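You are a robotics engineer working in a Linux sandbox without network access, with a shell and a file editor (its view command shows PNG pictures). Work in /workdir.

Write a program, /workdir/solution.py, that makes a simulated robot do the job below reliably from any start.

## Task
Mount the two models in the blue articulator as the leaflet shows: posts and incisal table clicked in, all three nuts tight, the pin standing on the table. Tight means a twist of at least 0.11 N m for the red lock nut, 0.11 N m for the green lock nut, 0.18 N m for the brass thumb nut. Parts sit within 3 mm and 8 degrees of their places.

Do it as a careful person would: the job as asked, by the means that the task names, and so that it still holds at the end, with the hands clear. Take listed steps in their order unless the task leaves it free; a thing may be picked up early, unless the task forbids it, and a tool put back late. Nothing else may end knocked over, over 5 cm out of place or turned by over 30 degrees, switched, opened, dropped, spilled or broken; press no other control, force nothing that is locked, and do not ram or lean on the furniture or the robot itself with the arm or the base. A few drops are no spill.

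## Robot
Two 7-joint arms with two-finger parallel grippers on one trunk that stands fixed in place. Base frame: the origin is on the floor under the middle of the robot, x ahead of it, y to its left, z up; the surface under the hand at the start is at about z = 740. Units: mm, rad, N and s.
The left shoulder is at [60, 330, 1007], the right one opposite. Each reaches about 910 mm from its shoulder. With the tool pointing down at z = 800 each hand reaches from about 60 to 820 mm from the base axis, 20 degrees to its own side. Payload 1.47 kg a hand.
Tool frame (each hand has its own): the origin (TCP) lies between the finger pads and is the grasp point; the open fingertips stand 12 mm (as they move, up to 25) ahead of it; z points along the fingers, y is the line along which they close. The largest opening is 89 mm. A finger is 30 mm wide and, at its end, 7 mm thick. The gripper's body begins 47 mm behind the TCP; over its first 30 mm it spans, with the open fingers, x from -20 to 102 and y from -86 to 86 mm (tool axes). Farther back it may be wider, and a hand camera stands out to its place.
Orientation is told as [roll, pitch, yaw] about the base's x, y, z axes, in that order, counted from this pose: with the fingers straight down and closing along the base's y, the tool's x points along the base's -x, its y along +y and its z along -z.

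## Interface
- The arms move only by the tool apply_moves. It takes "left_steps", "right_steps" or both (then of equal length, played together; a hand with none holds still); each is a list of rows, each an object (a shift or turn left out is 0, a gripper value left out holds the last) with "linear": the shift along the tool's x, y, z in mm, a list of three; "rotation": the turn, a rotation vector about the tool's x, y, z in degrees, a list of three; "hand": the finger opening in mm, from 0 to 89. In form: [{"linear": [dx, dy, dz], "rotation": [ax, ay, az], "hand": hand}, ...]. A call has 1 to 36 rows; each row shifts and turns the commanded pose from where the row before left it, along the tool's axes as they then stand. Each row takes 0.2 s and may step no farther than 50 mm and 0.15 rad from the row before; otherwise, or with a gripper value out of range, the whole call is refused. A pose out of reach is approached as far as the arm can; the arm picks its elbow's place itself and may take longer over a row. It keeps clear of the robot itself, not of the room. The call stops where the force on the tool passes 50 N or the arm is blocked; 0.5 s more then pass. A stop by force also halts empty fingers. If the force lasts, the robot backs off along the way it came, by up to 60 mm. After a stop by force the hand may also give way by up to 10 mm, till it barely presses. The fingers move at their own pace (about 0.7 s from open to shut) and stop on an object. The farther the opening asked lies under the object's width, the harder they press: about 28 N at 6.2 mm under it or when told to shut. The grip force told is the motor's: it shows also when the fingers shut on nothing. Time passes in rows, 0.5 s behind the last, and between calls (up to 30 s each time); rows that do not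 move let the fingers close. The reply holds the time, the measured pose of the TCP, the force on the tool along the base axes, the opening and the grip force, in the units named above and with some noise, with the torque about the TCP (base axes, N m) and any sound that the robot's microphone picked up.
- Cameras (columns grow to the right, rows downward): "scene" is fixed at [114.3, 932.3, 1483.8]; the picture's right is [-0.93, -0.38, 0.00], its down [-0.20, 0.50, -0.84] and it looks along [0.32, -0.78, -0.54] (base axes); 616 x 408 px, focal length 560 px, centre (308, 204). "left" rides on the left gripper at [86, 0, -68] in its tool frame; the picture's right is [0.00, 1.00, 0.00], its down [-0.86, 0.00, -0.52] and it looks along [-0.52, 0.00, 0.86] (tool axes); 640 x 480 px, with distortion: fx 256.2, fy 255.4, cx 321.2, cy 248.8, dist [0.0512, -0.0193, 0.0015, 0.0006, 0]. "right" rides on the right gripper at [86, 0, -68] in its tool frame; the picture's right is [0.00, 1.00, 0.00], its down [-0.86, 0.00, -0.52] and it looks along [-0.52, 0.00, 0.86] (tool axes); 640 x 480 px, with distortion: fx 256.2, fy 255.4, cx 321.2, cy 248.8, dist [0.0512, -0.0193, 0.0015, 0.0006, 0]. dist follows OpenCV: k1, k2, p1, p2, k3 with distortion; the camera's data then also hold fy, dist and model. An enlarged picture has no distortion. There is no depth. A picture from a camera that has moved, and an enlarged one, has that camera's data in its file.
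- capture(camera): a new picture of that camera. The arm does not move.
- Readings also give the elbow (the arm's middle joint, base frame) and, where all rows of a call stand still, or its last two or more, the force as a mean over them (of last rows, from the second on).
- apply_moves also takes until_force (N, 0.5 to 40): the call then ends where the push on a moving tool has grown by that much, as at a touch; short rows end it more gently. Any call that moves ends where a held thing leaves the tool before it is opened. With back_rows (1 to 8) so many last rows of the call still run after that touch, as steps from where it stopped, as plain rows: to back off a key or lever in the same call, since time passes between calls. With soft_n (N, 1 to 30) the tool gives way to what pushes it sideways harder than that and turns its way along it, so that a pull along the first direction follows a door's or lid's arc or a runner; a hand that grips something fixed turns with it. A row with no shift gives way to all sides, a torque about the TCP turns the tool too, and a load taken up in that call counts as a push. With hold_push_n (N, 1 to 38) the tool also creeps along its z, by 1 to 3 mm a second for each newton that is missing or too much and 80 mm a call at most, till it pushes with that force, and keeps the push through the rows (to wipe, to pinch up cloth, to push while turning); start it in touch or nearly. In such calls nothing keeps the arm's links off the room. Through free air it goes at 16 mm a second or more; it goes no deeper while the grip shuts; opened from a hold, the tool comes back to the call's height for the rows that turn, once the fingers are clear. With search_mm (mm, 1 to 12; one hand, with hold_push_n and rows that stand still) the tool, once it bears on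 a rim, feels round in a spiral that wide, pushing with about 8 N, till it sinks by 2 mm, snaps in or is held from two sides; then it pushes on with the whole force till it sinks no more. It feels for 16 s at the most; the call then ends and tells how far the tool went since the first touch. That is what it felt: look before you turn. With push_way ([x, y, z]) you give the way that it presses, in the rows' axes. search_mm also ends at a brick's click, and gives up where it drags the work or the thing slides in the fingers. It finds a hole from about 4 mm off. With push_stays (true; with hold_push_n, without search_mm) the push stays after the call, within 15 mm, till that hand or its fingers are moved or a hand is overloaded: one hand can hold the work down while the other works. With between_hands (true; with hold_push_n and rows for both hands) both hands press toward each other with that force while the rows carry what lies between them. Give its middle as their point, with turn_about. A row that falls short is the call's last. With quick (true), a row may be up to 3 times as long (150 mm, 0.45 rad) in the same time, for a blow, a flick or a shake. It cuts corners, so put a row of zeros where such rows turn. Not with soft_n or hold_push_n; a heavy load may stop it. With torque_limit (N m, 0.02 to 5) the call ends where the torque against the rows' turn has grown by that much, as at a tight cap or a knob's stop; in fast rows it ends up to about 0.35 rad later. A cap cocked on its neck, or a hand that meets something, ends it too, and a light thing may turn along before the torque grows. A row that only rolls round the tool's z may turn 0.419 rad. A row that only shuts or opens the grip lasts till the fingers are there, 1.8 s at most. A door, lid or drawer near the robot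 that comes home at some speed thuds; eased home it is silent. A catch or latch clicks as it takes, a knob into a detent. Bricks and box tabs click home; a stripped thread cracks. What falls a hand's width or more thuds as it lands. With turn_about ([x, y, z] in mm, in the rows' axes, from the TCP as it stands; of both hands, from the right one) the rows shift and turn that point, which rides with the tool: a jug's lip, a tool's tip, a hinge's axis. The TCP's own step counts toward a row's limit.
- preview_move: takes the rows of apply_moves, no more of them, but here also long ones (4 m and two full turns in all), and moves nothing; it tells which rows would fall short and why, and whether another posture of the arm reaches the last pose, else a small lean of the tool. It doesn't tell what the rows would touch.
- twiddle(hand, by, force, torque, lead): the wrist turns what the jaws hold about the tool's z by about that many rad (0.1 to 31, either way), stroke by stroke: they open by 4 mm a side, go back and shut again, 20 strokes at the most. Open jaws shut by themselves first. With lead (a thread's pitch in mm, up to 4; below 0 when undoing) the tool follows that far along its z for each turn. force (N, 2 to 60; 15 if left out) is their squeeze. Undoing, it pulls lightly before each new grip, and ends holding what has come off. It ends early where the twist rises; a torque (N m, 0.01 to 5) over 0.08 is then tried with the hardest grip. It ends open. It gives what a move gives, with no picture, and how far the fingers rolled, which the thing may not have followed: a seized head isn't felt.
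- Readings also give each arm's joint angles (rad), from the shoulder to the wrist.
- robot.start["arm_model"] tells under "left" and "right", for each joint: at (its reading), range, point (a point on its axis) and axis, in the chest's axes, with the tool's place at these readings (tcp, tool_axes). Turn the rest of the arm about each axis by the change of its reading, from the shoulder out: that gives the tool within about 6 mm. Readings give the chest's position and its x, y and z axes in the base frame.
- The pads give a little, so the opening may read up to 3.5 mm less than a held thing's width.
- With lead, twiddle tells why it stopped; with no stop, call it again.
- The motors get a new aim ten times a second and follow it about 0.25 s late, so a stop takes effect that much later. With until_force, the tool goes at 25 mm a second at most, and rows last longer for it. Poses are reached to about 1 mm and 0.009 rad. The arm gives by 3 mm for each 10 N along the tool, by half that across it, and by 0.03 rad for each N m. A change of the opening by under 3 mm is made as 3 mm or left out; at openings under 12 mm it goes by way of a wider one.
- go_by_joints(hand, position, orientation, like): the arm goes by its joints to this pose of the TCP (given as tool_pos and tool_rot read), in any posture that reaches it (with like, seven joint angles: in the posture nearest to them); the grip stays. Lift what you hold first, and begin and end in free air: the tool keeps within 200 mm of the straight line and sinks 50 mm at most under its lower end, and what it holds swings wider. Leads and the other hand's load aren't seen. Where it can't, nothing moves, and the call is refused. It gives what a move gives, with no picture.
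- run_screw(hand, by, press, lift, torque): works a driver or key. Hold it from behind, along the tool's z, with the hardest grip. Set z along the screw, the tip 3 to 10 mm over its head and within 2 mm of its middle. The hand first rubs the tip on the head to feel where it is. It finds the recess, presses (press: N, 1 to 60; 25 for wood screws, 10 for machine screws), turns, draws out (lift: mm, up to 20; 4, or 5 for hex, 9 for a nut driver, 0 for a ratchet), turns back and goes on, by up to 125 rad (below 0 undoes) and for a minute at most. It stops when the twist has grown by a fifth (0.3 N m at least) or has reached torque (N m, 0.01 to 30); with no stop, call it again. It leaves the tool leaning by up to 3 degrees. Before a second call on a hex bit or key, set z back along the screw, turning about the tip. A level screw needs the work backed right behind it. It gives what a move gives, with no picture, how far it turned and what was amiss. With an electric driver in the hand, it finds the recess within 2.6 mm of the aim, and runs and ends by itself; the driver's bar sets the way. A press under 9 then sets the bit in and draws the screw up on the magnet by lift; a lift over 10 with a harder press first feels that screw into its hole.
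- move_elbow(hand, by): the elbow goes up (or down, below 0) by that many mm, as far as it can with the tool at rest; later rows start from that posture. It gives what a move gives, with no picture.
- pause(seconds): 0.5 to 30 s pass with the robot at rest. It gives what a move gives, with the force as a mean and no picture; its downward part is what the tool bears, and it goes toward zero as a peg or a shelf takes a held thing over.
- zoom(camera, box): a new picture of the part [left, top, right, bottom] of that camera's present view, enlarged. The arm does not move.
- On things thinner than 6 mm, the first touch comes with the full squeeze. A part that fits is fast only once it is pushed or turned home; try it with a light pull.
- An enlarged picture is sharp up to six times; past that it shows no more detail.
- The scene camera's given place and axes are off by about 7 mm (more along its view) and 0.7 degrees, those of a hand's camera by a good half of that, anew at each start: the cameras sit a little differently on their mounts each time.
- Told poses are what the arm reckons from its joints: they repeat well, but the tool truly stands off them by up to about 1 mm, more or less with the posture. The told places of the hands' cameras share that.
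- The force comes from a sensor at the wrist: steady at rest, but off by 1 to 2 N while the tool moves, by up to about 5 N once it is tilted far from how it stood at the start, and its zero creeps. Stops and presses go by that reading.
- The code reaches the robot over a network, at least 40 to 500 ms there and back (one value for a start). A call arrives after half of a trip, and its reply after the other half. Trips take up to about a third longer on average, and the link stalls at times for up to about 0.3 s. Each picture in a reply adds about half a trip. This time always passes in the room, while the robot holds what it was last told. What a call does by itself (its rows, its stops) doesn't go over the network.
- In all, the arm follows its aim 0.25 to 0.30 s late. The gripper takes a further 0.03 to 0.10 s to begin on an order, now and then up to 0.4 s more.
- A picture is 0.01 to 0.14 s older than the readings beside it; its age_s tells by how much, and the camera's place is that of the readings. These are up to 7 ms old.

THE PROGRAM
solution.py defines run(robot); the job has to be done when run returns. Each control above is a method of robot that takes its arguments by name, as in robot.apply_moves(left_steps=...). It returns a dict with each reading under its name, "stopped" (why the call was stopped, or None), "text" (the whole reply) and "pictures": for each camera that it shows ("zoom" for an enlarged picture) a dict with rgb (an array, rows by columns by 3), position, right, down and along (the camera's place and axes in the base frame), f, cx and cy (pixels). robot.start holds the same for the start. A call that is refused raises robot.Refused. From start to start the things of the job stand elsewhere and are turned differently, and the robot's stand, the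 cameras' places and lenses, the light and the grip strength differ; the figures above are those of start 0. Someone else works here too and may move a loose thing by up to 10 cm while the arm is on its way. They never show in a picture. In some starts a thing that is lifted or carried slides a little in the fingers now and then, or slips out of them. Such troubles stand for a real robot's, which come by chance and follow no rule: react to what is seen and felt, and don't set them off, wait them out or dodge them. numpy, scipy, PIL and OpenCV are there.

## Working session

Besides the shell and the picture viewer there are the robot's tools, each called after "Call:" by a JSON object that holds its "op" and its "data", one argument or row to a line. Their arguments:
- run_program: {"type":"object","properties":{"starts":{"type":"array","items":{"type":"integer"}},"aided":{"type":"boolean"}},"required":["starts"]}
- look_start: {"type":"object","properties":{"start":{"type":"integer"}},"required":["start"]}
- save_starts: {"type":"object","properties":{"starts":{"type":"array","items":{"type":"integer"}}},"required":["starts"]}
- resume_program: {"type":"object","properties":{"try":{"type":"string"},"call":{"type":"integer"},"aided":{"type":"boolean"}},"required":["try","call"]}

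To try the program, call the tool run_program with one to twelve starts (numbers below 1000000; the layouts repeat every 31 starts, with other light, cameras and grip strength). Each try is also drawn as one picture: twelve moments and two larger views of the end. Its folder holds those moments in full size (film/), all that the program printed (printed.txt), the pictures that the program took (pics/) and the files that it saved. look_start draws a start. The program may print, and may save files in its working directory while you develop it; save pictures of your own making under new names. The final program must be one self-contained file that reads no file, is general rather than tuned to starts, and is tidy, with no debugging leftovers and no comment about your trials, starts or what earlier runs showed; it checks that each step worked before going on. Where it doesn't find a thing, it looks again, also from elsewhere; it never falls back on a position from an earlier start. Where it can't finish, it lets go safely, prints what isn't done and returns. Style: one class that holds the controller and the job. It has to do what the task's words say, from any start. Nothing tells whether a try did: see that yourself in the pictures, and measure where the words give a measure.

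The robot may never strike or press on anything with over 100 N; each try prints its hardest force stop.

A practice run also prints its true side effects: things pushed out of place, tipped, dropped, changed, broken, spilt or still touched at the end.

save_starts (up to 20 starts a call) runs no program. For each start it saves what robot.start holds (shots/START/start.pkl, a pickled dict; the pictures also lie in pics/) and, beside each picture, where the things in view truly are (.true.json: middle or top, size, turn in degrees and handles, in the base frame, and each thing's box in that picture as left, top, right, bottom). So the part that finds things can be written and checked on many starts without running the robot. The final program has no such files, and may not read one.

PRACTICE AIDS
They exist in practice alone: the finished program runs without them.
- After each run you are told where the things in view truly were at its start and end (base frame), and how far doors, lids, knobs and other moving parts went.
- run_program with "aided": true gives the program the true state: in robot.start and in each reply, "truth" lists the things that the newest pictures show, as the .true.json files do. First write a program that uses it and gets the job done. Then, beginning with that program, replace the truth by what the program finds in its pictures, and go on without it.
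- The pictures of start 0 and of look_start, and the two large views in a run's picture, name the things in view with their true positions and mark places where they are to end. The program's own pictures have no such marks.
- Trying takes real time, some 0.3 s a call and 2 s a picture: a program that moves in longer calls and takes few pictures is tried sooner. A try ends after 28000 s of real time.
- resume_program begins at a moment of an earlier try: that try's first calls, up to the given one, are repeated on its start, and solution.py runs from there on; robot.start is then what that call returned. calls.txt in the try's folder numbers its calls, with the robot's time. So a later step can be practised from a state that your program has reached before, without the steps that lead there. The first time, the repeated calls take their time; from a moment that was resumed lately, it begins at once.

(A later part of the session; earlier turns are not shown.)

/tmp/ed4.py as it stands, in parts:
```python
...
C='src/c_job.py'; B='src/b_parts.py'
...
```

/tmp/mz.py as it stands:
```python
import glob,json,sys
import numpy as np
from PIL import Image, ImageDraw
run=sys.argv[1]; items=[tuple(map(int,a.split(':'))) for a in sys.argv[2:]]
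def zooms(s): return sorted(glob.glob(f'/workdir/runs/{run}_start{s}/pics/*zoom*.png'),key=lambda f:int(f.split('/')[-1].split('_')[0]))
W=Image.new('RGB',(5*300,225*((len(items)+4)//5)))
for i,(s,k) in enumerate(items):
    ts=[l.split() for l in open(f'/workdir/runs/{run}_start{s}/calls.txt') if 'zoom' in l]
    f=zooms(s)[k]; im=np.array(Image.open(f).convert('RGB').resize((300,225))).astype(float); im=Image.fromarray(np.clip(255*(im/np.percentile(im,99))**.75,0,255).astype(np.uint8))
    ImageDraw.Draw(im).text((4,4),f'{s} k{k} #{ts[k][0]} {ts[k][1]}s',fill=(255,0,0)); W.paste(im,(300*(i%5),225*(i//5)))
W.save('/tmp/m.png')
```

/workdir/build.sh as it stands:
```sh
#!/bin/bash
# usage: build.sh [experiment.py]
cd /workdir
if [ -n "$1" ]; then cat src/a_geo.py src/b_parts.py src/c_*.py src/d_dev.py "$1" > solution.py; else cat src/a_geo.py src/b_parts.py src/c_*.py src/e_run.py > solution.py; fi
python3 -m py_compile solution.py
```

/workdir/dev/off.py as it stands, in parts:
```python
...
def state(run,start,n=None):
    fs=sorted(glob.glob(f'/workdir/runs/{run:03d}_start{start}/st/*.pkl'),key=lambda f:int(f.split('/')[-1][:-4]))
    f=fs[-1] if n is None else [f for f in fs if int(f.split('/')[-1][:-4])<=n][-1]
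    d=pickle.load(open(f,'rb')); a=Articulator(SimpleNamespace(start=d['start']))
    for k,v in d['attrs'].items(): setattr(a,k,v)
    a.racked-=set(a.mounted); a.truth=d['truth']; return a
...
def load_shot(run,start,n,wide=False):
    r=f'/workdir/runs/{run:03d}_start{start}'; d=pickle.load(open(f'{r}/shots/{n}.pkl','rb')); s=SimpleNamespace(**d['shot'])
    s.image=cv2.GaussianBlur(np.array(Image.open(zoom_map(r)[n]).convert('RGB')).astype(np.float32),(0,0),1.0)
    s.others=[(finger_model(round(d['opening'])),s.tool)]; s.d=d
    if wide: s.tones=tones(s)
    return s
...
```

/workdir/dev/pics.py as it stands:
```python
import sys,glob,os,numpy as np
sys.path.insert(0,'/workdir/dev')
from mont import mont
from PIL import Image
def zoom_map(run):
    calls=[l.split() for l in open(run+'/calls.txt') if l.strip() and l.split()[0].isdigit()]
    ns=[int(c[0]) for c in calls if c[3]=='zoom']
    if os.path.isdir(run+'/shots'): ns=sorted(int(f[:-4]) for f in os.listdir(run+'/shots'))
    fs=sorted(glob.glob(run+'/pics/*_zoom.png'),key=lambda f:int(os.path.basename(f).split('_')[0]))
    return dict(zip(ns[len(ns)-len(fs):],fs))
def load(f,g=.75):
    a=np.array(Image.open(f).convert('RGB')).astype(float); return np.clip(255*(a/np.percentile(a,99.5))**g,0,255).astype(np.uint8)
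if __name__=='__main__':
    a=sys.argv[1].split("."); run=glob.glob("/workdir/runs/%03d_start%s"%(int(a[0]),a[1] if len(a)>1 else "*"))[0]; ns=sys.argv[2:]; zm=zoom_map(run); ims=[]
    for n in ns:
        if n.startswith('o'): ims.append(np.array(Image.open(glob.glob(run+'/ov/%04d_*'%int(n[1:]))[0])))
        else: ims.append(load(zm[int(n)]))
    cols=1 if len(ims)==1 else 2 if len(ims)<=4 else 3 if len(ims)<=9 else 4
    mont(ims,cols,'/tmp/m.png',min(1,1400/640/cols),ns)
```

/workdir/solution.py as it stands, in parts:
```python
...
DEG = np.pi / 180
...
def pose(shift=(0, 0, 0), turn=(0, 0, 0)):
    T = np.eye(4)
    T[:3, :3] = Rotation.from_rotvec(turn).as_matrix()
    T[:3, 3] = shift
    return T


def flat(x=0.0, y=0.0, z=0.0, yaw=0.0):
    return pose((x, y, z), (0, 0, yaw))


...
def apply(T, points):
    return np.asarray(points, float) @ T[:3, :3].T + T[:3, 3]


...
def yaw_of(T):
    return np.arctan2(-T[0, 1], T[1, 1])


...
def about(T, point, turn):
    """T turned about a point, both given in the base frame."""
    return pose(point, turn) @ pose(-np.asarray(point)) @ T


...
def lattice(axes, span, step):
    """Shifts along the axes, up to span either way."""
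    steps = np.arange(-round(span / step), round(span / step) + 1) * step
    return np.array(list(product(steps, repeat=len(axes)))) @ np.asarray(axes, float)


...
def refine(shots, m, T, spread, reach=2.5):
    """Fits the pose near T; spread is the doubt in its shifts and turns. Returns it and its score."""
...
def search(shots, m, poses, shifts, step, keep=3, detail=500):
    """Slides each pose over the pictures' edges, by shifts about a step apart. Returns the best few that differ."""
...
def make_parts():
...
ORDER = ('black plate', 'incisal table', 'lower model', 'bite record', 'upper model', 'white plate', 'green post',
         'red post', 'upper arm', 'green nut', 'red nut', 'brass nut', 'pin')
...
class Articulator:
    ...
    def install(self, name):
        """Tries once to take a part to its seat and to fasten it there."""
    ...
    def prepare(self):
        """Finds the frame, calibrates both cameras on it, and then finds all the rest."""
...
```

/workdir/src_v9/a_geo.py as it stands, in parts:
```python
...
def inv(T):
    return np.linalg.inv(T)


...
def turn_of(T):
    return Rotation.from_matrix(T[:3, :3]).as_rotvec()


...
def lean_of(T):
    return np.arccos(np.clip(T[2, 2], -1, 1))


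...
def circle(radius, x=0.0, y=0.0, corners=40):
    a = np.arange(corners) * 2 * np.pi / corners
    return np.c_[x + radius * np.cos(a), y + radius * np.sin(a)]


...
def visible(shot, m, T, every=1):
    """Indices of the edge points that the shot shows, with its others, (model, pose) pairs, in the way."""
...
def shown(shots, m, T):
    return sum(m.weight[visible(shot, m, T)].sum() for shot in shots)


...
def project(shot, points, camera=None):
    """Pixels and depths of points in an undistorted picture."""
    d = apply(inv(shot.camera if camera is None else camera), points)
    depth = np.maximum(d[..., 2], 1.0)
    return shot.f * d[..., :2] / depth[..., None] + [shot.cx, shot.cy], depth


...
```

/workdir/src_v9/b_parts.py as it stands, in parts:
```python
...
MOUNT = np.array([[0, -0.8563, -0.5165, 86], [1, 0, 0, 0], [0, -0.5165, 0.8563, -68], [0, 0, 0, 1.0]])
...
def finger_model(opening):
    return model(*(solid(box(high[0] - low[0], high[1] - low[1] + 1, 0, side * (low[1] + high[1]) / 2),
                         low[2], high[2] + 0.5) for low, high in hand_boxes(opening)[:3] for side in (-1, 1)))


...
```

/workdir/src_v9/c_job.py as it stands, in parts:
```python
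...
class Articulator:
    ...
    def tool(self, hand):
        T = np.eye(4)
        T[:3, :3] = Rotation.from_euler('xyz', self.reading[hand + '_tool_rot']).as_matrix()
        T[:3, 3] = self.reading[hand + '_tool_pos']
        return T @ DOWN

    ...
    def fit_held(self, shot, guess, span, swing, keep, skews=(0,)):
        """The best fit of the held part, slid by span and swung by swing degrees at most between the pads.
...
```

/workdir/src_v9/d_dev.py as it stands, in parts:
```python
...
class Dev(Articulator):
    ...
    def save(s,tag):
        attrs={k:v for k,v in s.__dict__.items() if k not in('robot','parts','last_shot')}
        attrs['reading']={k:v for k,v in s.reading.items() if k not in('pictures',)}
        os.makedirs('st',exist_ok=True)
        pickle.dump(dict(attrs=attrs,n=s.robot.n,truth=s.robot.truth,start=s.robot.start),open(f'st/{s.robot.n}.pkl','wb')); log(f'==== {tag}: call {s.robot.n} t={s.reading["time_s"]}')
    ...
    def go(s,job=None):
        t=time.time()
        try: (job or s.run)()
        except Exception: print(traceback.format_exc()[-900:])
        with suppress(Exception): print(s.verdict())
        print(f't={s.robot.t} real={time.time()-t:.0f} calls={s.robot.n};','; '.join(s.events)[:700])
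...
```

View /tmp/m.png

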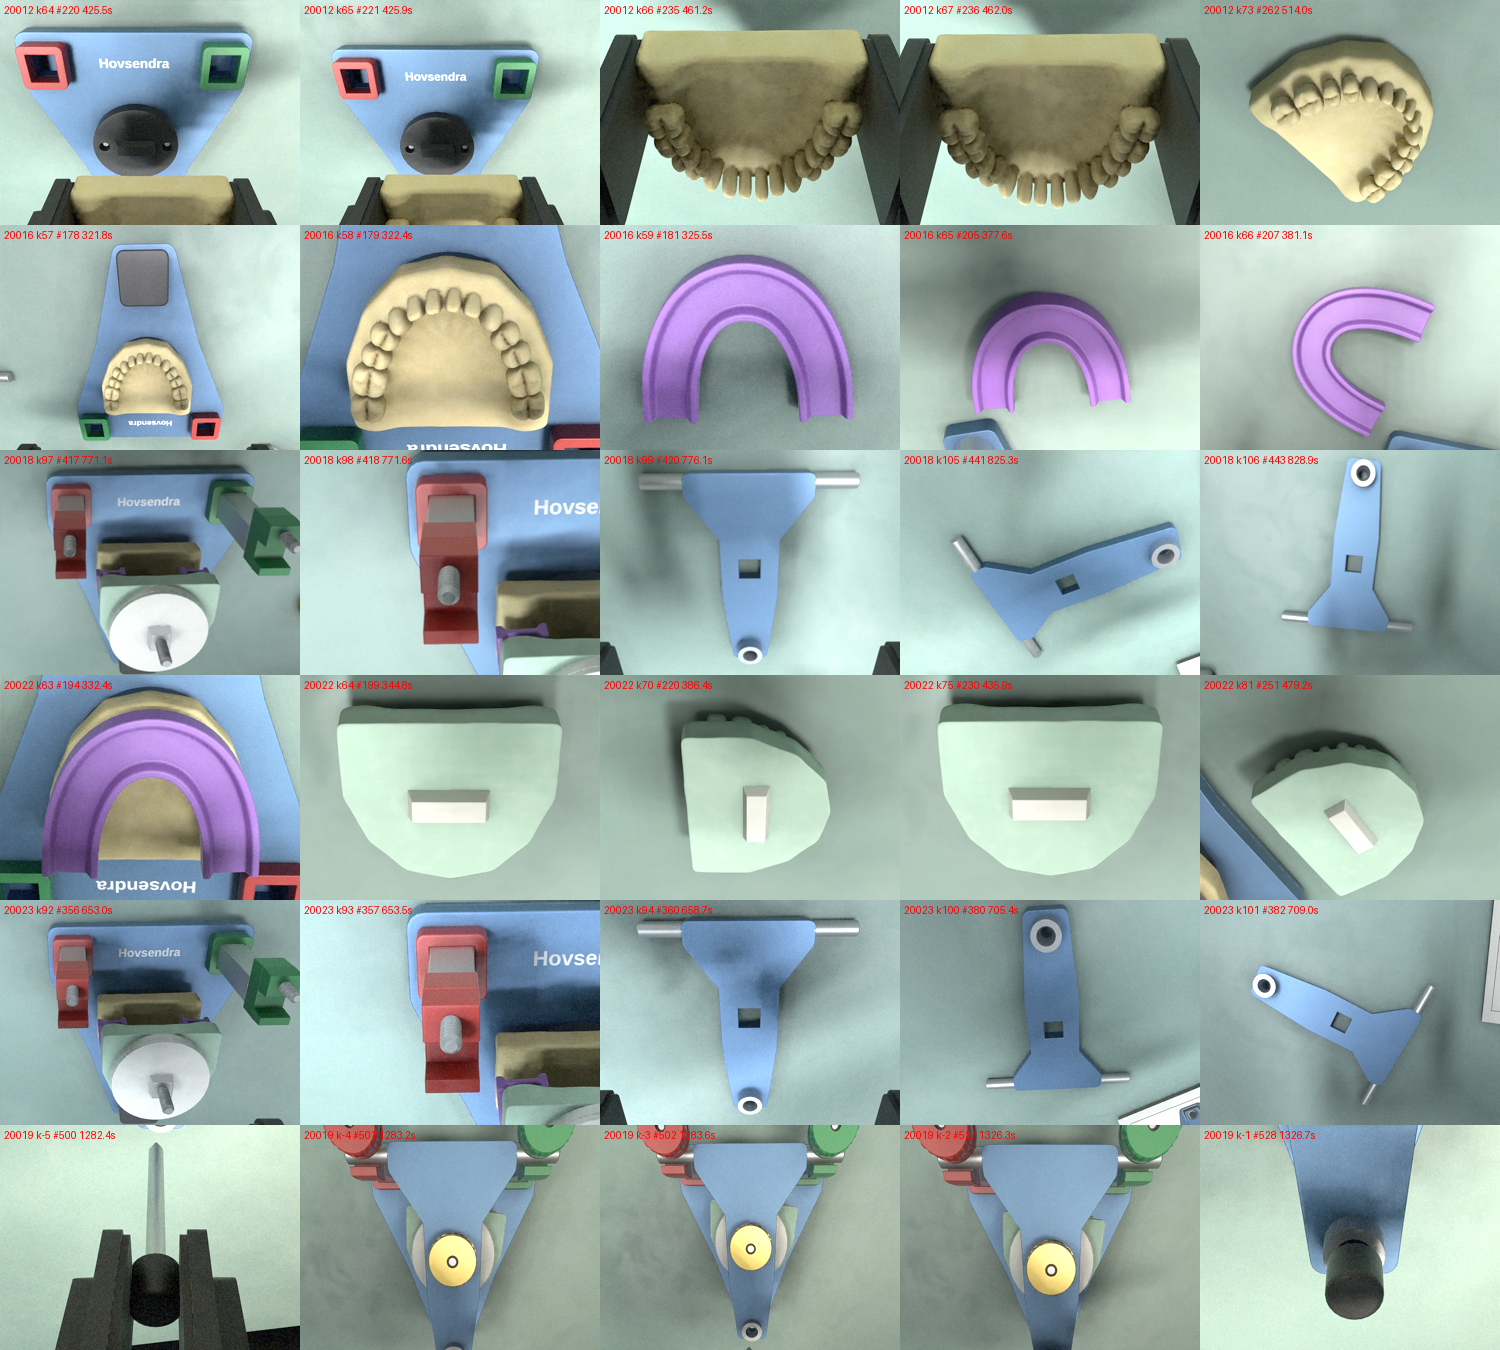

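```bash
cd /workdir && export OMP_NUM_THREADS=1; cat > /tmp/z3.py <<'E'
import sys,glob,json; sys.path.insert(0,'/workdir')
from solution import *
from PIL import Image
np.set_printoptions(suppress=True,precision=1)
P=make_parts()
def zooms(s): return sorted(glob.glob(f'/workdir/runs/057_start{s}/pics/*zoom*.png'),key=lambda f:int(f.split('/')[-1].split('_')[0]))
def shot(f):
    j=json.load(open(f[:-4]+'.json')); C=np.eye(4); C[:3,:3]=np.stack([j['right'],j['down'],j['along']],1); C[:3,3]=j['position']
    return SimpleNamespace(camera=C,f=j['f'],cx=j['cx'],cy=j['cy'],image=cv2.GaussianBlur(np.array(Image.open(f).convert('RGB')).astype(np.float32),(0,0),1.0),others=[])
def fit(sh,name,g,span=12):
    m=P[name].model
    poses=[about(g,g[:3,3],(0,0,k*.03)) for k in range(-4,5)]
    fits=[refine([sh],m,T,(3,3,5,.02,.02,.1),2) for T in search([sh],m,poses,lattice(np.eye(3)[:2],span,1.5),1.5)]
    return max(fits,key=lambda f:f[1],default=(g,0))
if __name__=='__main__':
  fs=zooms(20012); ts=[l.split() for l in open('/workdir/runs/057_start20012/calls.txt') if 'zoom' in l]
  A=flat(564,6,740,-94*DEG)@pose((0,6.5,0)); B=flat(529,12,740,-87*DEG)@pose((0,6.5,0))
  for k in list(range(40,68))+list(range(78,92)):
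    sh=shot(fs[k])
    if not 350<sh.f<900: continue
    try: T,sc=max((fit(sh,'frame',g) for g in (A,pose((-18,3,0))@A@flat(yaw=.06),B)),key=lambda f:f[1])
    except Exception as e: continue
    if sc>.4: print(k,ts[k][:2],round(sc,2),apply(T,(0,-6.5,0)),round(yaw_of(T)/DEG),flush=True)
E
timeout 500 python3 /tmp/z3.py; sed -n 214,240p runs/057_start20012/calls.txt | tr '\n' ';'
```

```text
40 ['95', '183.3'] 0.76 [563.4   5.5 741.7] -93
44 ['107', '201.2'] 0.7 [563.    7.  741.7] -93
45 ['138', '254.5'] 0.63 [562.8   6.8 741.2] -93
46 ['139', '255.0'] 0.63 [562.8   6.8 741.3] -93
51 ['152', '273.6'] 0.53 [563.1   6.5 741.8] -93
53 ['164', '291.4'] 0.55 [562.9   6.4 742.1] -93
55 ['180', '326.8'] 0.58 [553.1  -2.5 741.9] -88
56 ['181', '327.2'] 0.58 [553.1  -2.5 741.9] -88
58 ['194', '361.5'] 0.59 [543.4   2.  742. ] -90
59 ['195', '361.9'] 0.59 [543.5   2.  742. ] -90
61 ['207', '391.4'] 0.58 [540.9  10.  741.9] -90
62 ['208', '391.8'] 0.59 [540.9  10.  742. ] -90
64 ['220', '425.5'] 0.58 [537.3  18.9 741.9] -90
65 ['221', '425.9'] 0.58 [537.3  18.9 742. ] -90
80 ['284', '569.3'] 0.57 [527.8  11.3 741.9] -85
81 ['285', '569.7'] 0.58 [527.9  11.3 741.8] -85
82 ['295', '588.4'] 0.64 [527.7  11.2 742.1] -85
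86 ['307', '608.9'] 0.58 [527.6  11.2 741.6] -85
87 ['318', '628.0'] 0.54 [527.4  11.  742. ] -85
90 ['329', '646.4'] 0.44 [530.   10.9 741.5] -85
91 ['330', '647.1'] 0.49 [530.2  10.8 741.1] -85
214 403.3 s apply_moves;215 419.0 s apply_moves;216 421.7 s apply_moves;217 423.0 s apply_moves;218 424.4 s apply_moves;219 424.6 s zoom;220 425.5 s zoom;221 425.9 s zoom;222 427.0 s apply_moves;223 430.3 s apply_moves;224 431.6 s apply_moves;225 432.9 s apply_moves;226 434.1 s apply_moves;227 435.4 s apply_moves;228 436.7 s apply_moves;229 438.3 s apply_moves;230 441.0 s apply_moves;231 453.2 s apply_moves;232 455.9 s apply_moves;233 457.2 s apply_moves;234 461.1 s apply_moves;235 461.2 s zoom;236 462.0 s zoom;237 463.5 s apply_moves;238 466.8 s apply_moves;239 468.1 s apply_moves;240 469.4 s apply_moves;
```

```bash
cd /workdir && python3 /tmp/mz.py 057 20012:47 20012:48 20012:49 20012:50 20012:51 20012:52 20012:53 20012:54 20012:55 20012:57 20012:60 20012:63 20012:78 20012:79 20012:83; sed -n 140,182p runs/057_start20012/calls.txt | sed 's/ s apply_moves//' | tr '\n' ';'
```

```text
140 255.3 s zoom;141 258.1;142 258.3 s zoom;143 260.0;144 261.3;145 263.7;146 265.2;147 266.5;148 268.2;149 271.5;150 271.7 s zoom;151 272.7 s zoom;152 273.6 s zoom;153 274.6;154 278.1;155 279.4;156 280.6;157 281.9;158 283.2;159 284.9;160 287.6;161 288.9;162 290.4;163 290.5 s zoom;164 291.4 s zoom;165 292.6;166 295.9;167 297.1;168 298.4;169 299.7;170 300.9;171 302.2;172 303.5;173 305.0;174 307.7;175 320.3;176 323.0;177 324.3;178 325.8;179 325.9 s zoom;180 326.8 s zoom;181 327.2 s zoom;182 328.4;
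```

View /tmp/m.png

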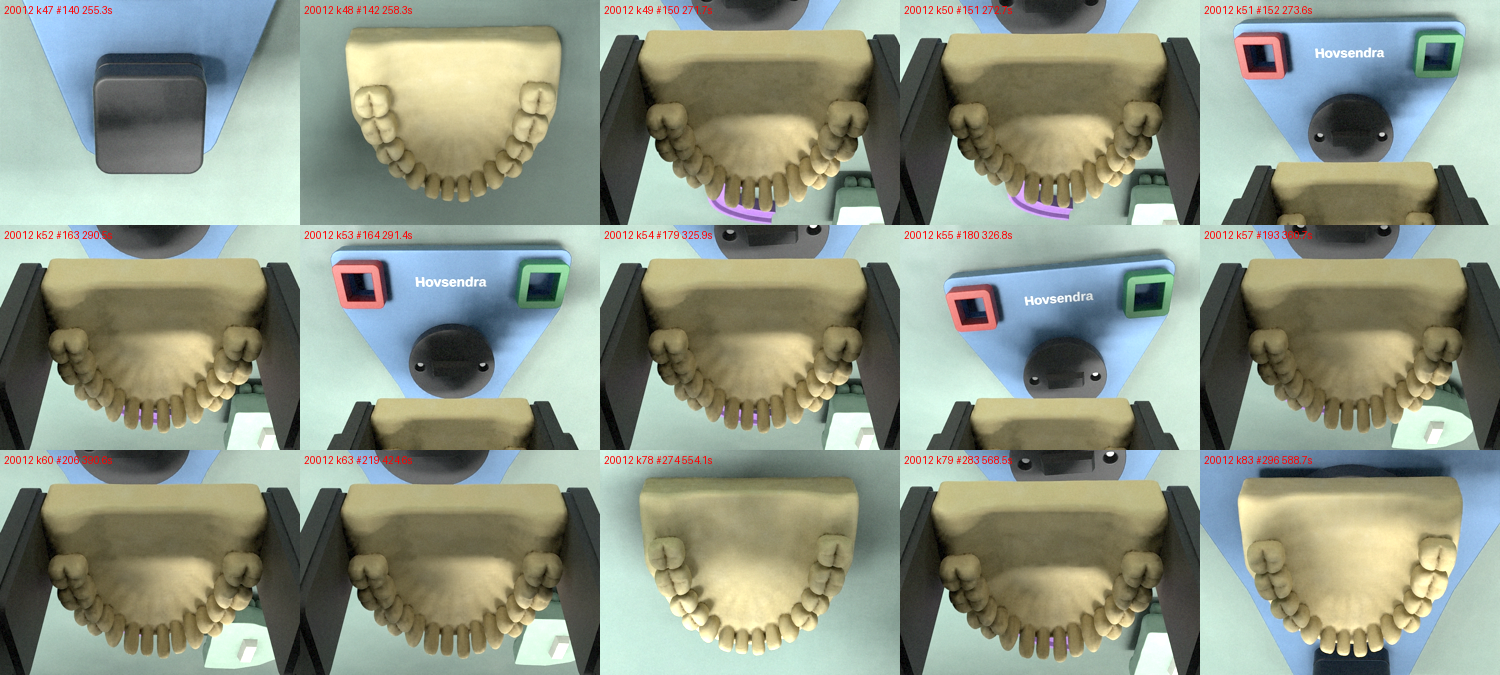

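```bash
cd /workdir && cat > dev/x.py <<'E'
def run(robot):
    d=Dev(robot)
    def job():
        d.prepare()
        for name in ORDER[:3]:
            for _ in range(2):
                if name not in d.mounted: d.install(name)
    d.go(job)
E
./build.sh dev/x.py
```

```text
(no output)
```

Call:
{"op": "run_program", "data": {
  "starts": [20012],
  "aided": true
}}

```text
start 20012: the program ran to its end; ended at 289 s after 162 calls; force stops 0; side effects: none; picture: runs/058_start20012/film.png
truly, at the start (base frame, mm): articulator frame middle [564.0, 6.0, 750.0], turned -94.0 degrees; incisal pin middle [668.0, 170.0, 789.0], turned -76.0 degrees; black mounting plate middle [546.0, 213.0, 746.0], turned 55.0 degrees; white mounting plate middle [785.0, 290.0, 755.0], turned -34.0 degrees; yellow lower model middle [361.0, 231.0, 752.0], turned -63.0 degrees; purple bite record middle [397.0, 24.0, 744.0], turned 167.0 degrees; green upper model middle [374.0, -62.0, 754.0], turned -5.0 degrees; upper arm middle [648.0, -174.0, 748.0], turned -11.0 degrees; red post middle [659.0, 216.0, 793.0], turned -76.0 degrees; red lock nut middle [473.0, 224.0, 747.0], turned 136.0 degrees; green post middle [647.0, 266.0, 793.0], turned -76.0 degrees; green lock nut middle [548.0, -203.0, 747.0], turned -4.0 degrees; incisal table middle [450.0, -87.0, 747.0], turned 57.0 degrees; brass thumb nut middle [455.0, -238.0, 747.0], turned -27.0 degrees; small steel ring middle [499.0, 395.0, 767.0], turned -90.0 degrees; yellow silicone ring middle [584.0, 395.0, 767.0], turned -90.0 degrees
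truly, at the end (base frame, mm): articulator frame middle [564.0, 6.0, 750.0], turned -94.0 degrees; incisal pin middle [668.0, 170.0, 789.0], turned -76.0 degrees; black mounting plate middle [570.0, 5.0, 758.0], turned -94.0 degrees; white mounting plate middle [785.0, 290.0, 755.0], turned -34.0 degrees; yellow lower model middle [569.0, 5.0, 772.0], turned -94.0 degrees; purple bite record middle [397.0, 24.0, 744.0], turned 167.0 degrees; green upper model middle [374.0, -62.0, 754.0], turned -5.0 degrees; upper arm middle [648.0, -174.0, 748.0], turned -11.0 degrees; red post middle [659.0, 216.0, 793.0], turned -76.0 degrees; red lock nut middle [473.0, 224.0, 747.0], turned 136.0 degrees; green post middle [647.0, 266.0, 793.0], turned -76.0 degrees; green lock nut middle [548.0, -203.0, 747.0], turned -4.0 degrees; incisal table middle [508.0, 9.0, 760.0], turned 87.0 degrees; brass thumb nut middle [455.0, -238.0, 747.0], turned -27.0 degrees; post rack middle [656.0, 215.0, 752.0], turned -76.0 degrees; left incisor segment middle [519.0, -436.0, 765.0], turned -90.0 degrees
VERDICT 1.5 mm (incisal table), 1 deg (incisal table)
t=287.5 real=225 calls=162;
```

```bash
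cd /workdir && export OMP_NUM_THREADS=1; sed -n '/==== lower model/,$p' runs/058_start20012/log.txt | cut -c1-190; cat > /tmp/z4.py <<'E'
import sys; sys.path.insert(0,'/workdir/dev'); sys.path.insert(0,'/tmp')
from off import *
import z3
a=state(58,20012); fs=z3.zooms(20012)
n=[n for n in sorted(int(f.split('/')[-1][:-4]) for f in glob.glob('/workdir/runs/058_start20012/shots/*.pkl')) if (pickle.load(open(f'/workdir/runs/058_start20012/shots/{n}.pkl','rb'))['held'] or {}).get('name')=='lower model'][0]
s0=load_shot(58,20012,n); d=s0.d; a.held=SimpleNamespace(**d['held']); hand=a.held.hand; a.reading[hand+'_grip_width']=d['opening']; P0=a.held.pose.copy()
def conv(k):
    s=z3.shot(fs[k]); s.hand=hand; s.tool=s.camera@inv(MOUNT); s.camera=s.tool@a.mount[hand]; s.others=[(finger_model(round(d['opening'])),s.tool)]; return s
m=a.parts['lower model'].model
if __name__=='__main__':
  for tag,s in [('aided',s0)]+[(k,conv(k)) for k in (49,50,52,54,63)]:
    g=s.tool@P0; near=a.fit_held(s,g,6,12,3); far=a.fit_held(s,a.fit_held(s,g,21,27,6)[1],5,12,3); T,sc=refine([s],m,g,(1,1,.6,.03,.03,.04),2.0)
    print(tag,'plain %.2f %.1f'%(sc,sc*shown([s],m,T)**.5),ps(inv(g)@T),'| near %.2f %.1f'%(near[2],near[0]),ps(inv(g)@near[1]),'| far %.2f %.1f'%(far[2],far[0]),ps(inv(g)@far[1]),flush=True)
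E
python3 /tmp/z4.py
```

```text
==== lower model: call 136 t=247.9
PICK lower model left lean 0 hand lean 0 turn 270 cost 4
  #138 measure lower model 0.58 [361.8 231.8 740.2] rpy[ -0.    0.1 -62.5] d=[0.9 0.4 0.2] err[-0.1  0.4 -0.3] 0
  #146 held lower model 0.48 change [0.4 0.5 0.2] rpy[ 2.6  0.1 -0.4] w=62.0 err[ 0.6  0.9 -0.4] -0
  #147 measure frame 0.73 [570.2   5.7 740.2] rpy[  0.    0.1 -93.8] d=[0.2 0.3 0.2] err[-0.3  0.1  0.7] 0
  approach 0.2,0.6 0.8,0.2 0.7,0.0 -0.1,0.6 -0.2,-0.6 0.2,0.2
   #154 t=278.1 l  until_force=5 [582.9, 4.8, 782.1] F [-0.4, -0.4, 0.8] w 62.0 | stopped in row 9 (left hand): TOUCH; 
  touch [ 0.5 -0.3  0.8] 0.2
  offset [0.3 0.6 0.8] rpy[ 0.1 -0.   0.2] F[-0.4 -0.4  0.8] bias -0.3
   #155 t=280.8 l  hold_push_n=7.7 soft_n=1 [583.3, 4.7, 781.8] F [-0.9, -0.4, 7.2] w 62.0 | 
  offset [0.4 1.2 0.3] rpy[ 0.6 -0.2  0.2] F[-0.9 -0.4  7.2] bias -0.3
  #160 measure frame 0.73 [569.8   5.9 740.2] rpy[ -0.2  -0.1 -93.7] d=[-0.2 -0.4  0.2] err[-0.7  0.3  0.7] 0
  #161 measure lower model 0.55 [569.9   5.2 760.3] rpy[ -0.8   0.3 -93.5] d=[ 0.6  0.2 -0.2] err[ 0.1  0.2 -0.2] 0
aided plain 0.48 6.1 [0.4 0.5 0.2] rpy[ 2.6  0.1 -0.4] | near 0.48 6.4 [0.4 0.5 0.2] rpy[ 2.6  0.1 -0.4] | far 0.50 6.7 [0.4 0.9 0.3] rpy[ 3.1  0.3 -0.6]
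49 plain 0.48 6.0 [0.4 0.4 0.1] rpy[ 0.2  0.3 -0.5] | near 0.48 6.3 [0.4 0.4 0.1] rpy[ 0.2  0.3 -0.5] | far 0.51 6.4 [ 0.5  1.7 -0.2] rpy[ 4.4  0.1 -0.4]
50 plain 0.47 6.0 [0.4 0.7 0.1] rpy[ 1.3  0.2 -0.4] | near 0.47 6.3 [0.4 0.7 0.1] rpy[ 1.3  0.2 -0.4] | far 0.48 6.3 [0.3 0.9 0.2] rpy[ 1.4  0.3 -0.5]
52 plain 0.46 5.9 [0.4 0.6 0.1] rpy[ 1.   0.2 -0.4] | near 0.46 6.2 [0.4 0.6 0.1] rpy[ 1.   0.2 -0.4] | far 0.48 6.4 [0.5 3.3 2. ] rpy[ 3.7  0.  -0.2]
54 plain 0.48 6.0 [0.4 0.5 0.2] rpy[ 0.5  0.1 -0.3] | near 0.48 6.3 [0.4 0.5 0.2] rpy[ 0.5  0.1 -0.3] | far 0.50 6.7 [ 0.4 -1.1 -5.4] rpy[ 8.   0.4 -0.6]
63 plain 0.48 6.1 [0.4 0.4 0.3] rpy[ 0.4  0.2 -0.5] | near 0.48 6.4 [0.4 0.4 0.3] rpy[ 0.4  0.2 -0.5] | far 0.48 6.4 [0.4 0.5 0.4] rpy[ 0.4  0.3 -0.6]
```

```bash
cd /workdir && cat > /tmp/z5.py <<'E'
import glob,re,collections,os
import numpy as np
H=collections.defaultdict(list); A=collections.defaultdict(collections.Counter); bad=[]; late=[]
for r in sorted(glob.glob('runs/04[2469]_start*')+glob.glob('runs/05[03]_start*')):
    if not os.path.exists(r+'/log.txt'): continue
    name=None; tries=0; failed=False
    def close():
        if name and tries:
            A[name][(tries,'fail' if failed else 'ok')]+=1
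            if tries>3: late.append((r[5:],name,tries,failed,c0))
    for l in open(r+'/log.txt'):
        m=re.match(r'==== (?!hunt)(.*): call (\d+)',l)
        if m: close(); name=m[1]; c0=m[2]; tries=0; failed=False; inset=True; pushed=False
        if l.startswith('!! put back') or l.startswith('!! aside'): inset=False
        if 'set_in failed' in l: failed=True
        if name and inset and l.startswith('  touch'): tries+=1
        if l.startswith('CENTRE') or 'offset' not in l and False: inset=False
        if name and tries and re.match(r'  #\d+ measure frame',l) is None and 'top felt' in l: tries-=inset
        m=re.match(r'  #(\d+) held (.*?) (\d\.\d\d) change \[(.*?)\] rpy\[(.*?)\].*err\[(.*?)\]( -?\d+)?( tilt (\d+))?',l)
        if m:
            e=np.array(m[6].split(),float); H[m[2]].append(np.linalg.norm(e))
            if np.linalg.norm(e)>3 and m[2] in('lower model','upper model','bite record','black plate','white plate','upper arm'): bad.append((r[5:],m[1],m[2],m[3],' '.join(m[4].split()),' '.join(m[5].split()),e.tolist(),m[9]))
    close()
for n in H: print(n,len(H[n]),np.percentile(H[n],[50,90,98]).round(1),dict(sorted(A[n].items())))
print(len(bad)); [print(b) for b in bad[:40]]
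print(late)
E
python3 /tmp/z5.py | cut -c1-700
```

```text
black plate 74 [0.9 1.6 2.4] {(1, 'ok'): 71, (2, 'ok'): 1}
incisal table 84 [0.8 1.6 2. ] {(1, 'ok'): 68, (2, 'ok'): 4}
lower model 95 [0.9 1.6 2. ] {(1, 'ok'): 67, (2, 'ok'): 1, (3, 'ok'): 2, (4, 'ok'): 1, (6, 'ok'): 1}
bite record 74 [0.9 1.6 1.9] {(1, 'ok'): 73}
upper model 81 [0.9 1.5 1.9] {(1, 'ok'): 72}
white plate 133 [0.7 1.5 2. ] {(1, 'ok'): 28, (2, 'ok'): 42}
green post 160 [1.1 2.9 6.7] {(1, 'fail'): 1, (1, 'ok'): 69}
red post 158 [1.2 2.6 3.7] {(1, 'fail'): 1, (1, 'ok'): 69}
upper arm 75 [0.7 1.2 1.9] {(1, 'ok'): 68, (2, 'ok'): 1}
green nut 82 [0.7 1.4 1.8] {(1, 'ok'): 66, (2, 'ok'): 1}
red nut 76 [0.7 1.2 1.6] {(1, 'ok'): 66}
brass nut 75 [0.7 1.3 1.8] {(1, 'ok'): 64, (2, 'ok'): 1}
pin 73 [0.9 1.9 7.8] {(1, 'ok'): 65, (6, 'fail'): 1}
1
('046_start132', '504', 'upper arm', '0.55', '-0.8 -0.1 0.4', '-0.3 -0. -0.8', [0.4, 0.8, 7.2], '179')
[('042_start48', 'lower model', 4, False, '150'), ('050_start187', 'pin', 6, True, '685'), ('050_start190', 'lower model', 6, False, '144')]
```

```bash
cd /workdir && cat > /tmp/z6.py <<'E'
import glob,re,os
import numpy as np
rows=[]
for r in sorted(glob.glob('runs/04[2469]_start*')+glob.glob('runs/05[03]_start*')):
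    if not os.path.exists(r+'/log.txt'): continue
    t=open(r+'/log.txt').read()
    for blk in t.split('==== ')[1:]:
        if blk.startswith('lower model') and blk.count('  touch')>1 and 'aside' not in blk:
            print('##',r)
            for l in blk.split('\n'):
                if 'held lower' in l and '#' in l or l.startswith('PICK') or 'offset' in l or 'measure lower' in l: print(re.sub(r'\s+',' ',l).replace('lower model ','').split(' F[')[0][:120])
        for n in ('lower model','upper model','bite record','black plate'):
            if blk.startswith(n):
                m=re.search(r'held %s (\S+) change \[(.*?)\] rpy\[(.*?)\]'%n,blk)
                if m: rows.append((n,r[5:],float(m[1]),*map(float,m[2].split()),*map(float,m[3].split())))
for n in ('lower model','upper model','bite record','black plate'):
    a=np.array([x[2:] for x in rows if x[0]==n]); print(n,'score,x,y,z,rx'); print(np.percentile(a[:,:5],[2,10,50,90,98],axis=0).round(1).T.tolist())
E
python3 /tmp/z6.py
```

```text
## runs/042_start48
PICK right lean 0 hand lean 0 turn 270 cost 24
 #153 measure 0.63 [361.8 231.4 740.4] rpy[ -0. 0. -63.1] d=[-0.6 1. 0.4] err[-0.1 -0. -0.1] -0
 #161 held 0.52 change [ 0.3 0.5 -1. ] rpy[ 7. 0.1 -0.1] w=62.1 err[ 0.7 -0.5 0.6] 0 tilt 4
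 offset [-0.5 0.6 1.4] rpy[-0.1 -0.2 -0.1]
 offset [-0.3 1.4 1.3] rpy[ 0.4 0.1 -0.2]
 #170 held 0.54 change [0.1 0.6 0.3] rpy[ 0.7 -0.1 0.1] w=62.1 err[ 0.9 -0.5 1.2] -0 tilt 3
 offset [-0.5 0.8 2.1] rpy[-0.1 0. -0.1]
 offset [-0.5 1.2 1.8] rpy[ 0.3 0. -0.1]
 #181 held 0.56 change [-0. 0.2 0.2] rpy[-0.2 -0. 0.1] w=62.1 err[ 0.7 -0.6 0.5] 0 tilt 4
 offset [-0.3 1.2 2.2] rpy[ 0.1 -0.1 0. ]
 offset [-0.3 1.6 1.7] rpy[0.8 0.1 0.1]
 #190 held 0.56 change [-0. -0. -0.] rpy[-0. -0.1 0.1] w=62.1 err[1. 0.3 0.7] 0 tilt 4
 offset [-0.6 0.8 2.1] rpy[-0.2 0. -0.4]
 offset [-0.6 1.4 1.7] rpy[ 0.3 -0.2 0.1]
 #205 measure 0.62 [569.1 6.1 760.6] rpy[ -0.2 0.3 -95. ] d=[-0.3 -0.7 0.1] err[0.2 0.1 0.1] 0
## runs/042_start85
PICK right lean 0 hand lean 0 turn 270 cost 5
 #171 measure 0.57 [ 409.8 -140.7 740.1] rpy[ -0.1 0. -149.1] d=[0.6 0.1 0.1] err[-0.8 0.1 -0.4] -0
 #178 held 0.53 change [0. 1.5 0.4] rpy[ 4. -0.4 -0. ] w=62.0 err[-0.1 -0.2 0.1] 0 tilt 1
 offset [-0.1 0.9 1.8] rpy[-0. -0. -0.]
 offset [-0.4 1.4 1.5] rpy[ 0.3 0.1 -0.1]
 #187 held 0.49 change [-0. 0.2 0. ] rpy[ 0.4 0.1 -0.1] w=62.0 err[ 0.8 -0.2 0.2] 0 tilt 4
 offset [-0.8 0.9 1.8] rpy[-0. -0.2 -0.1]
 offset [-0.7 1.2 1.6] rpy[ 0.5 -0.1 -0.2]
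 #199 held 0.50 change [ 0. -0.1 -0.1] rpy[ 0.1 -0.2 0.2] w=62.0 err[ 0.8 -0.5 0.4] 0 tilt 4
 offset [-0.2 0.9 1.5] rpy[ 0. -0.2 0.1]
 offset [-0.3 1.2 1.3] rpy[ 0.6 -0.1 0.1]
 #212 measure 0.58 [ 635. -172.3 760.5] rpy[ 0.1 0.5 -98. ] d=[-0.5 -0.2 -0. ] err[ 0. -0.3 -0. ] 0
## runs/044_start139
PICK right lean 0 hand lean 0 turn 270 cost 5
 #158 measure 0.58 [400.7 180.2 740.1] rpy[ -0. 0. -48.3] d=[-0.5 0.7 0.1] err[-0. 0.6 -0.4] -0
 #166 held 0.49 change [0.1 1.4 1.1] rpy[ 3.2 -0.1 0.1] w=62.1 err[ 1.7 -0.1 0.5] -0
 offset [0.2 0.5 1.9] rpy[ 0.4 0.1 -0.4]
 offset [-0.3 1.8 1.5] rpy[ 0.8 0.3 -0.4]
 #180 held 0.51 change [ 0. 0. -0.1] rpy[0.3 0. 0. ] w=62.1 err[ 0.7 -0.2 0.9] -0 tilt 3
 offset [-0.7 0.7 1.7] rpy[ 0.3 -0.2 0. ]
 offset [-0.6 1.2 1.3] rpy[0.8 0. 0. ]
 #197 measure 0.55 [619.1 4.6 760.7] rpy[ -0.9 0.4 -94.7] d=[-0.6 -0.4 0.2] err[ 0.3 -0.4 0.2] 0
## runs/049_start176
PICK right lean 0 hand lean 0 turn 270 cost 5
 #133 measure 0.54 [358.2 -81.7 740.2] rpy[ 0. 0. 90.2] d=[-0.7 -0.3 0.2] err[ 0.2 1.3 -0.3] 0
 #142 held 0.52 change [-0.3 1.3 0.4] rpy[ 4.4 -0.2 -0.2] w=62.5 err[ 0.6 0.7 -0.2] 0
 offset [0.2 0.2 1.5] rpy[ 0.4 -0.2 -0.1]
 offset [-0.1 1.3 1.5] rpy[ 0.3 0.3 -0.2]
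 #152 held 0.51 change [0.2 0.1 0. ] rpy[ 0.3 -0. -0.1] w=62.5 err[0.5 0.7 0.1] 0 tilt 4
 offset [-0.4 0.7 1.7] rpy[-0.1 -0.1 -0.1]
 offset [-0.5 1.1 1.4] rpy[ 0.5 -0. -0.1]
 #166 held 0.52 change [-0.1 -0.2 -0.1] rpy[-0.4 -0.1 0.2] w=62.0 err[ 0.4 0.4 -0.1] -0 tilt 5
 offset [-0.2 0.5 1.8] rpy[ 0. -0.1 0.1]
 offset [-0.4 1. 1.5] rpy[ 0.5 -0. 0. ]
 #179 measure 0.62 [574.5 -20.7 760.4] rpy[ -1.1 0.5 -80. ] d=[-0.5 -0.5 -0.1] err[-0.3 1.1 -0.1] 0
## runs/050_start190
PICK left lean 0 hand lean 0 turn 270 cost 6
 #148 measure 0.52 [572.2 267.6 740.2] rpy[ -0. 0. -110.2] d=[ 1.4 -0.3 0.2] err[ 0.3 -0.1 -0.3] 1
 #157 held 0.50 change [-0.6 1.5 1.1] rpy[3.7 0.1 0.5] w=61.9 err[ 1.6 -0. 0.6] -0
 offset [-0.2 0.7 2.5] rpy[ 0.1 -0. -0. ]
 offset [0.2 1.3 1.9] rpy[ 1.1 0. -0.1]
 #169 held 0.53 change [ 0.1 0.2 -0.1] rpy[ 0.9 -0.3 0.2] w=61.9 err[1.7 0.7 0.7] 0 tilt 4
 offset [-0.2 0.9 2.6] rpy[-0.1 0.1 0.2]
 offset [0.7 2.1 2. ] rpy[0.6 0. 0.3]
 #178 held 0.53 change [ 0. 0. -0.1] rpy[ 0.3 -0.2 0.1] w=61.9 err[1.6 0.2 1.1] 1 tilt 5
 offset [0.2 1.1 2.2] rpy[ 0.3 -0.2 -0. ]
 offset [0.5 1.5 1.9] rpy[ 0.8 -0.2 0.2]
 #191 held 0.52 change [ 0. -0.1 -0.1] rpy[ 0. -0.1 0.1] w=61.9 err[ 1.1 -0.1 0.3] 0 tilt 5
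 offset [-0.3 0.9 2.6] rpy[ 0.1 -0.2 -0.2]
 offset [0.3 2. 2.1] rpy[ 0.6 -0.4 -0.2]
 #200 held 0.52 change [-0. -0.1 -0. ] rpy[-0.1 -0. -0. ] w=61.9 err[ 1.8 0.3 -0. ] 0 tilt 5
 offset [-0.3 0.6 2.2] rpy[ 0.4 -0.1 -0. ]
 offset [0.2 1.5 2. ] rpy[ 0.3 -0.3 0.1]
 #209 held 0.52 change [0. 0. 0.] rpy[ 0. -0.1 0.1] w=61.9 err[1.6 0.5 0.9] 1 tilt 5
 offset [-0.3 1. 2.2] rpy[ 0.4 -0.2 -0.1]
 offset [-0.1 1.7 1.8] rpy[ 0.9 -0.3 -0. ]
 #221 measure 0.60 [624.2 1.7 760.4] rpy[ 0.9 0.3 -89.3] d=[-0.3 -0.6 -0.1] err[ 1. 0.6 -0.1] 1
lower model score,x,y,z,rx
[[0.4, 0.5, 0.5, 0.5, 0.5], [-1.1, -0.6, 0.2, 0.7, 1.3], [-1.0, -0.6, 0.2, 1.2, 1.5], [-0.6, -0.3, 0.1, 0.4, 1.1], [-1.6, -1.0, 0.9, 3.8, 4.8]]
upper model score,x,y,z,rx
[[0.6, 0.6, 0.6, 0.7, 0.7], [-1.1, -0.6, 0.1, 0.9, 1.3], [-0.8, -0.7, -0.3, 0.0, 0.7], [-0.6, -0.3, 0.0, 0.5, 0.7], [-0.6, -0.5, 0.3, 0.5, 1.4]]
bite record score,x,y,z,rx
[[0.6, 0.6, 0.6, 0.6, 0.6], [-0.8, -0.6, 0.0, 0.6, 1.0], [-1.5, -1.0, -0.5, -0.0, 2.7], [-0.8, -0.2, 0.0, 0.4, 0.5], [-0.4, -0.3, -0.1, 0.1, 1.1]]
black plate score,x,y,z,rx
[[0.6, 0.6, 0.6, 0.7, 0.8], [-0.6, -0.3, 0.0, 0.4, 1.0], [-1.5, -0.9, -0.0, 0.7, 1.3], [-0.5, -0.3, 0.0, 0.2, 0.4], [-0.5, -0.3, 0.0, 0.4, 0.6]]
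```

```bash
cd /workdir && export OMP_NUM_THREADS=1; cat > /tmp/z7.py <<'E'
import sys; sys.path.insert(0,'/workdir/dev')
from off import *
import re,os
def cases(name):
    for r in sorted(glob.glob('/workdir/runs/04[24679]_start*')+glob.glob('/workdir/runs/05[038]_start*')):
        if not os.path.exists(r+'/log.txt'): continue
        run,st=map(int,r.split('/')[-1].split('_start'))
        for blk in open(r+'/log.txt').read().split('==== ')[1:]:
            m=re.search(r'#(\d+) held %s (\S+) change \[(.*?)\] rpy\[(.*?)\]'%name,blk)
            if m and blk.startswith(name):
                c=int(re.search(r'call (\d+)',blk)[1]); n=int(m[1])
                while os.path.exists(f'{r}/shots/{n-1}.pkl'): n-=1
                yield run,st,c,n
def setup(run,st,c,n):
    a=state(run,st,c); s=load_shot(run,st,n); d=s.d; a.held=SimpleNamespace(**d['held']); a.reading[a.held.hand+'_grip_width']=d['opening']
    t=[t for k,t in d['truth'].items() if k in TRUE and TRUE[k][0]==a.held.name][0]
    return a,s,t
if __name__=='__main__':
  out=[]
  for key in list(cases('lower model'))[int(sys.argv[1])::2]:
    try: a,s,t=setup(*key)
    except Exception as e: continue
    m=a.parts['lower model'].model; g=s.tool@a.held.pose
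    near=a.fit_held(s,g,6,12,3); far=a.fit_held(s,a.fit_held(s,g,21,27,6)[1],5,12,3)
    T,sc=refine([s],m,g,(1,1,.6,.002,.002,.04),2.0); stiff=(sc*shown([s],m,T)**.5,T,sc)
    out.append((key,g,t,stiff,near,far,a.held.hold.turn))
  pickle.dump(out,open(f'/tmp/lm{sys.argv[1]}.pkl','wb'))
E
(python3 /tmp/z7.py 0 & python3 /tmp/z7.py 1; wait); cat > /tmp/z8.py <<'E'
import sys; sys.path.insert(0,'/workdir/dev')
from off import *
o=[x for h in (0,1) for x in pickle.load(open(f'/tmp/lm{h}.pkl','rb'))]; print(len(o))
rx=lambda g,T: turn_of(inv(g)@T)[0]/DEG
mid=np.array((0,-1,11.5)); E=[]
for key,g,t,stiff,near,far,turn in o:
    e=[np.linalg.norm(apply(T,mid)-t['centre']) for T in (g,stiff[1],near[1],far[1])]
    E.append(e+[stiff[2],near[0]/stiff[0],far[0]/stiff[0],rx(g,near[1]),rx(g,far[1]),(t.get('tilt') or 0)-lean_of(g)/DEG])
    if e[0]>2.2 or abs(E[-1][-1])>1.6 or E[-1][6]>1.25 or abs(E[-1][7])>4: print(key,round(turn/DEG),np.round(E[-1],2).tolist(),round(lean_of(g)/DEG))
print('err guess,stiff,near,far | stiff score, near/stiff, far/stiff | rx near, far, true'); print(np.percentile(E,[0,10,50,90,100],axis=0).round(2))
E
python3 /tmp/z8.py
```

```text
83
(42, 48, 150, 160) 270 [1.92, 2.06, 1.1, 1.31, 0.38, 1.4, 1.44, 5.19, 6.03, 3.66] 0
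(42, 52, 148, 159) 270 [0.95, 0.37, 0.88, 3.63, 0.42, 1.2, 1.24, 4.73, 6.26, -0.18] 0
(42, 53, 155, 166) 270 [0.94, 0.33, 0.35, 0.42, 0.42, 1.27, 1.32, 2.74, 3.15, -0.28] 0
(44, 125, 162, 171) 270 [2.27, 1.14, 1.11, 1.03, 0.45, 1.14, 1.16, 1.16, 1.4, -0.2] 0
(46, 130, 157, 167) 270 [0.65, 0.75, 0.7, 0.7, 0.41, 1.23, 1.28, 1.8, 2.31, -0.12] 0
(46, 140, 168, 182) 180 [2.21, 1.15, 1.36, 1.51, 0.43, 1.17, 1.19, 0.2, 0.38, -0.29] 0
(46, 141, 135, 146) 270 [2.03, 1.0, 1.39, 1.37, 0.38, 1.39, 1.48, 8.42, 8.37, 2.83] 0
(49, 176, 131, 142) 270 [0.62, 0.74, 0.93, 2.46, 0.47, 1.11, 1.16, 4.41, 5.81, -0.35] 0
(49, 177, 161, 171) 270 [1.11, 0.93, 0.89, 0.95, 0.42, 1.31, 1.32, 3.64, 3.93, 2.52] 0
(49, 178, 188, 202) 270 [2.9, 2.96, 1.18, 1.31, 0.46, 1.14, 1.19, 3.49, 3.73, -0.21] 0
(50, 192, 140, 150) 270 [0.73, 0.38, 0.41, 0.49, 0.44, 1.26, 1.28, 1.84, 2.21, -0.15] 0
(58, 20012, 136, 146) 270 [1.5, 0.93, 1.13, 1.17, 0.42, 1.2, 1.25, 2.63, 3.13, -0.16] 0
(42, 56, 143, 154) 90 [0.51, 1.25, 0.79, 0.86, 0.38, 1.39, 1.41, -1.18, -1.12, 0.65] 0
(42, 85, 166, 178) 270 [0.87, 1.01, 0.21, 0.76, 0.47, 1.13, 1.05, 4.04, 1.63, 0.57] 0
(46, 129, 137, 147) 270 [0.87, 1.18, 1.09, 1.17, 0.42, 1.32, 1.35, 3.07, 3.37, -0.2] 0
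(46, 131, 127, 138) 270 [0.52, 0.63, 0.7, 0.79, 0.41, 1.29, 1.29, 3.44, 3.51, 2.67] 0
(46, 135, 144, 154) 270 [0.8, 0.39, 0.44, 0.44, 0.41, 1.38, 1.38, 2.8, 3.11, 1.73] 0
(46, 137, 147, 158) 270 [0.55, 0.54, 0.69, 0.74, 0.44, 1.25, 1.26, 1.67, 1.92, -0.29] 0
(49, 171, 168, 180) 270 [0.81, 0.73, 3.02, 0.9, 0.42, 1.28, 1.32, 3.26, 3.99, -0.19] 0
(49, 181, 165, 178) 270 [1.34, 1.26, 0.7, 0.58, 0.42, 1.28, 1.33, 3.17, 3.48, -0.24] 0
(50, 187, 166, 178) 270 [1.69, 1.16, 1.42, 1.52, 0.43, 1.22, 1.27, 3.45, 3.94, -0.2] 0
(50, 191, 142, 155) 270 [1.71, 1.73, 2.62, 2.36, 0.45, 1.1, 1.19, 4.66, 4.16, -0.28] 0
(50, 193, 138, 152) 270 [0.93, 1.23, 1.02, 1.07, 0.42, 1.22, 1.26, 2.58, 3.04, -0.19] 0
(53, 197, 191, 202) 270 [0.48, 0.38, 0.74, 0.88, 0.41, 1.21, 1.25, 2.72, 3.21, -0.52] 1
err guess,stiff,near,far | stiff score, near/stiff, far/stiff | rx near, far, true
[[ 0.1   0.21  0.19  0.16  0.38  1.    1.04 -3.37 -3.84 -0.56]
 [ 0.49  0.41  0.43  0.45  0.41  1.07  1.07 -0.97 -1.   -0.35]
 [ 0.87  0.9   0.84  0.92  0.45  1.14  1.17  0.89  1.36 -0.19]
 [ 1.84  1.49  1.54  1.62  0.49  1.27  1.31  3.74  4.13  0.44]
 [ 2.9   2.96  3.02  3.63  0.5   1.4   1.48  8.42  8.37  3.66]]
```

```bash
cd /workdir && export OMP_NUM_THREADS=1; cat > /tmp/z9.py <<'E'
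import sys; sys.path.insert(0,'/tmp')
from z7 import *
ims=[]
for key in [(49,171,168,180),(42,52,148,159)]:
    a,s,t=setup(*key); m=a.parts['lower model'].model; g=s.tool@a.held.pose
    T,sc=refine([s],m,g,(1,1,.6,.002,.002,.04),2.0)
    im=np.clip(255*(s.image/np.percentile(s.image,99))**.6,0,255).astype(np.uint8)
    for u in project(s,apply(T,m.points[visible(s,m,T)]))[0]: cv2.circle(im,tuple(np.round(u*16).astype(int).tolist()),18,(255,0,0),-1,cv2.LINE_AA,4)
    ims.append(im)
Image.fromarray(np.hstack(ims)).save('/tmp/m.png')
E
python3 /tmp/z9.py
```

```text
(no output)
```

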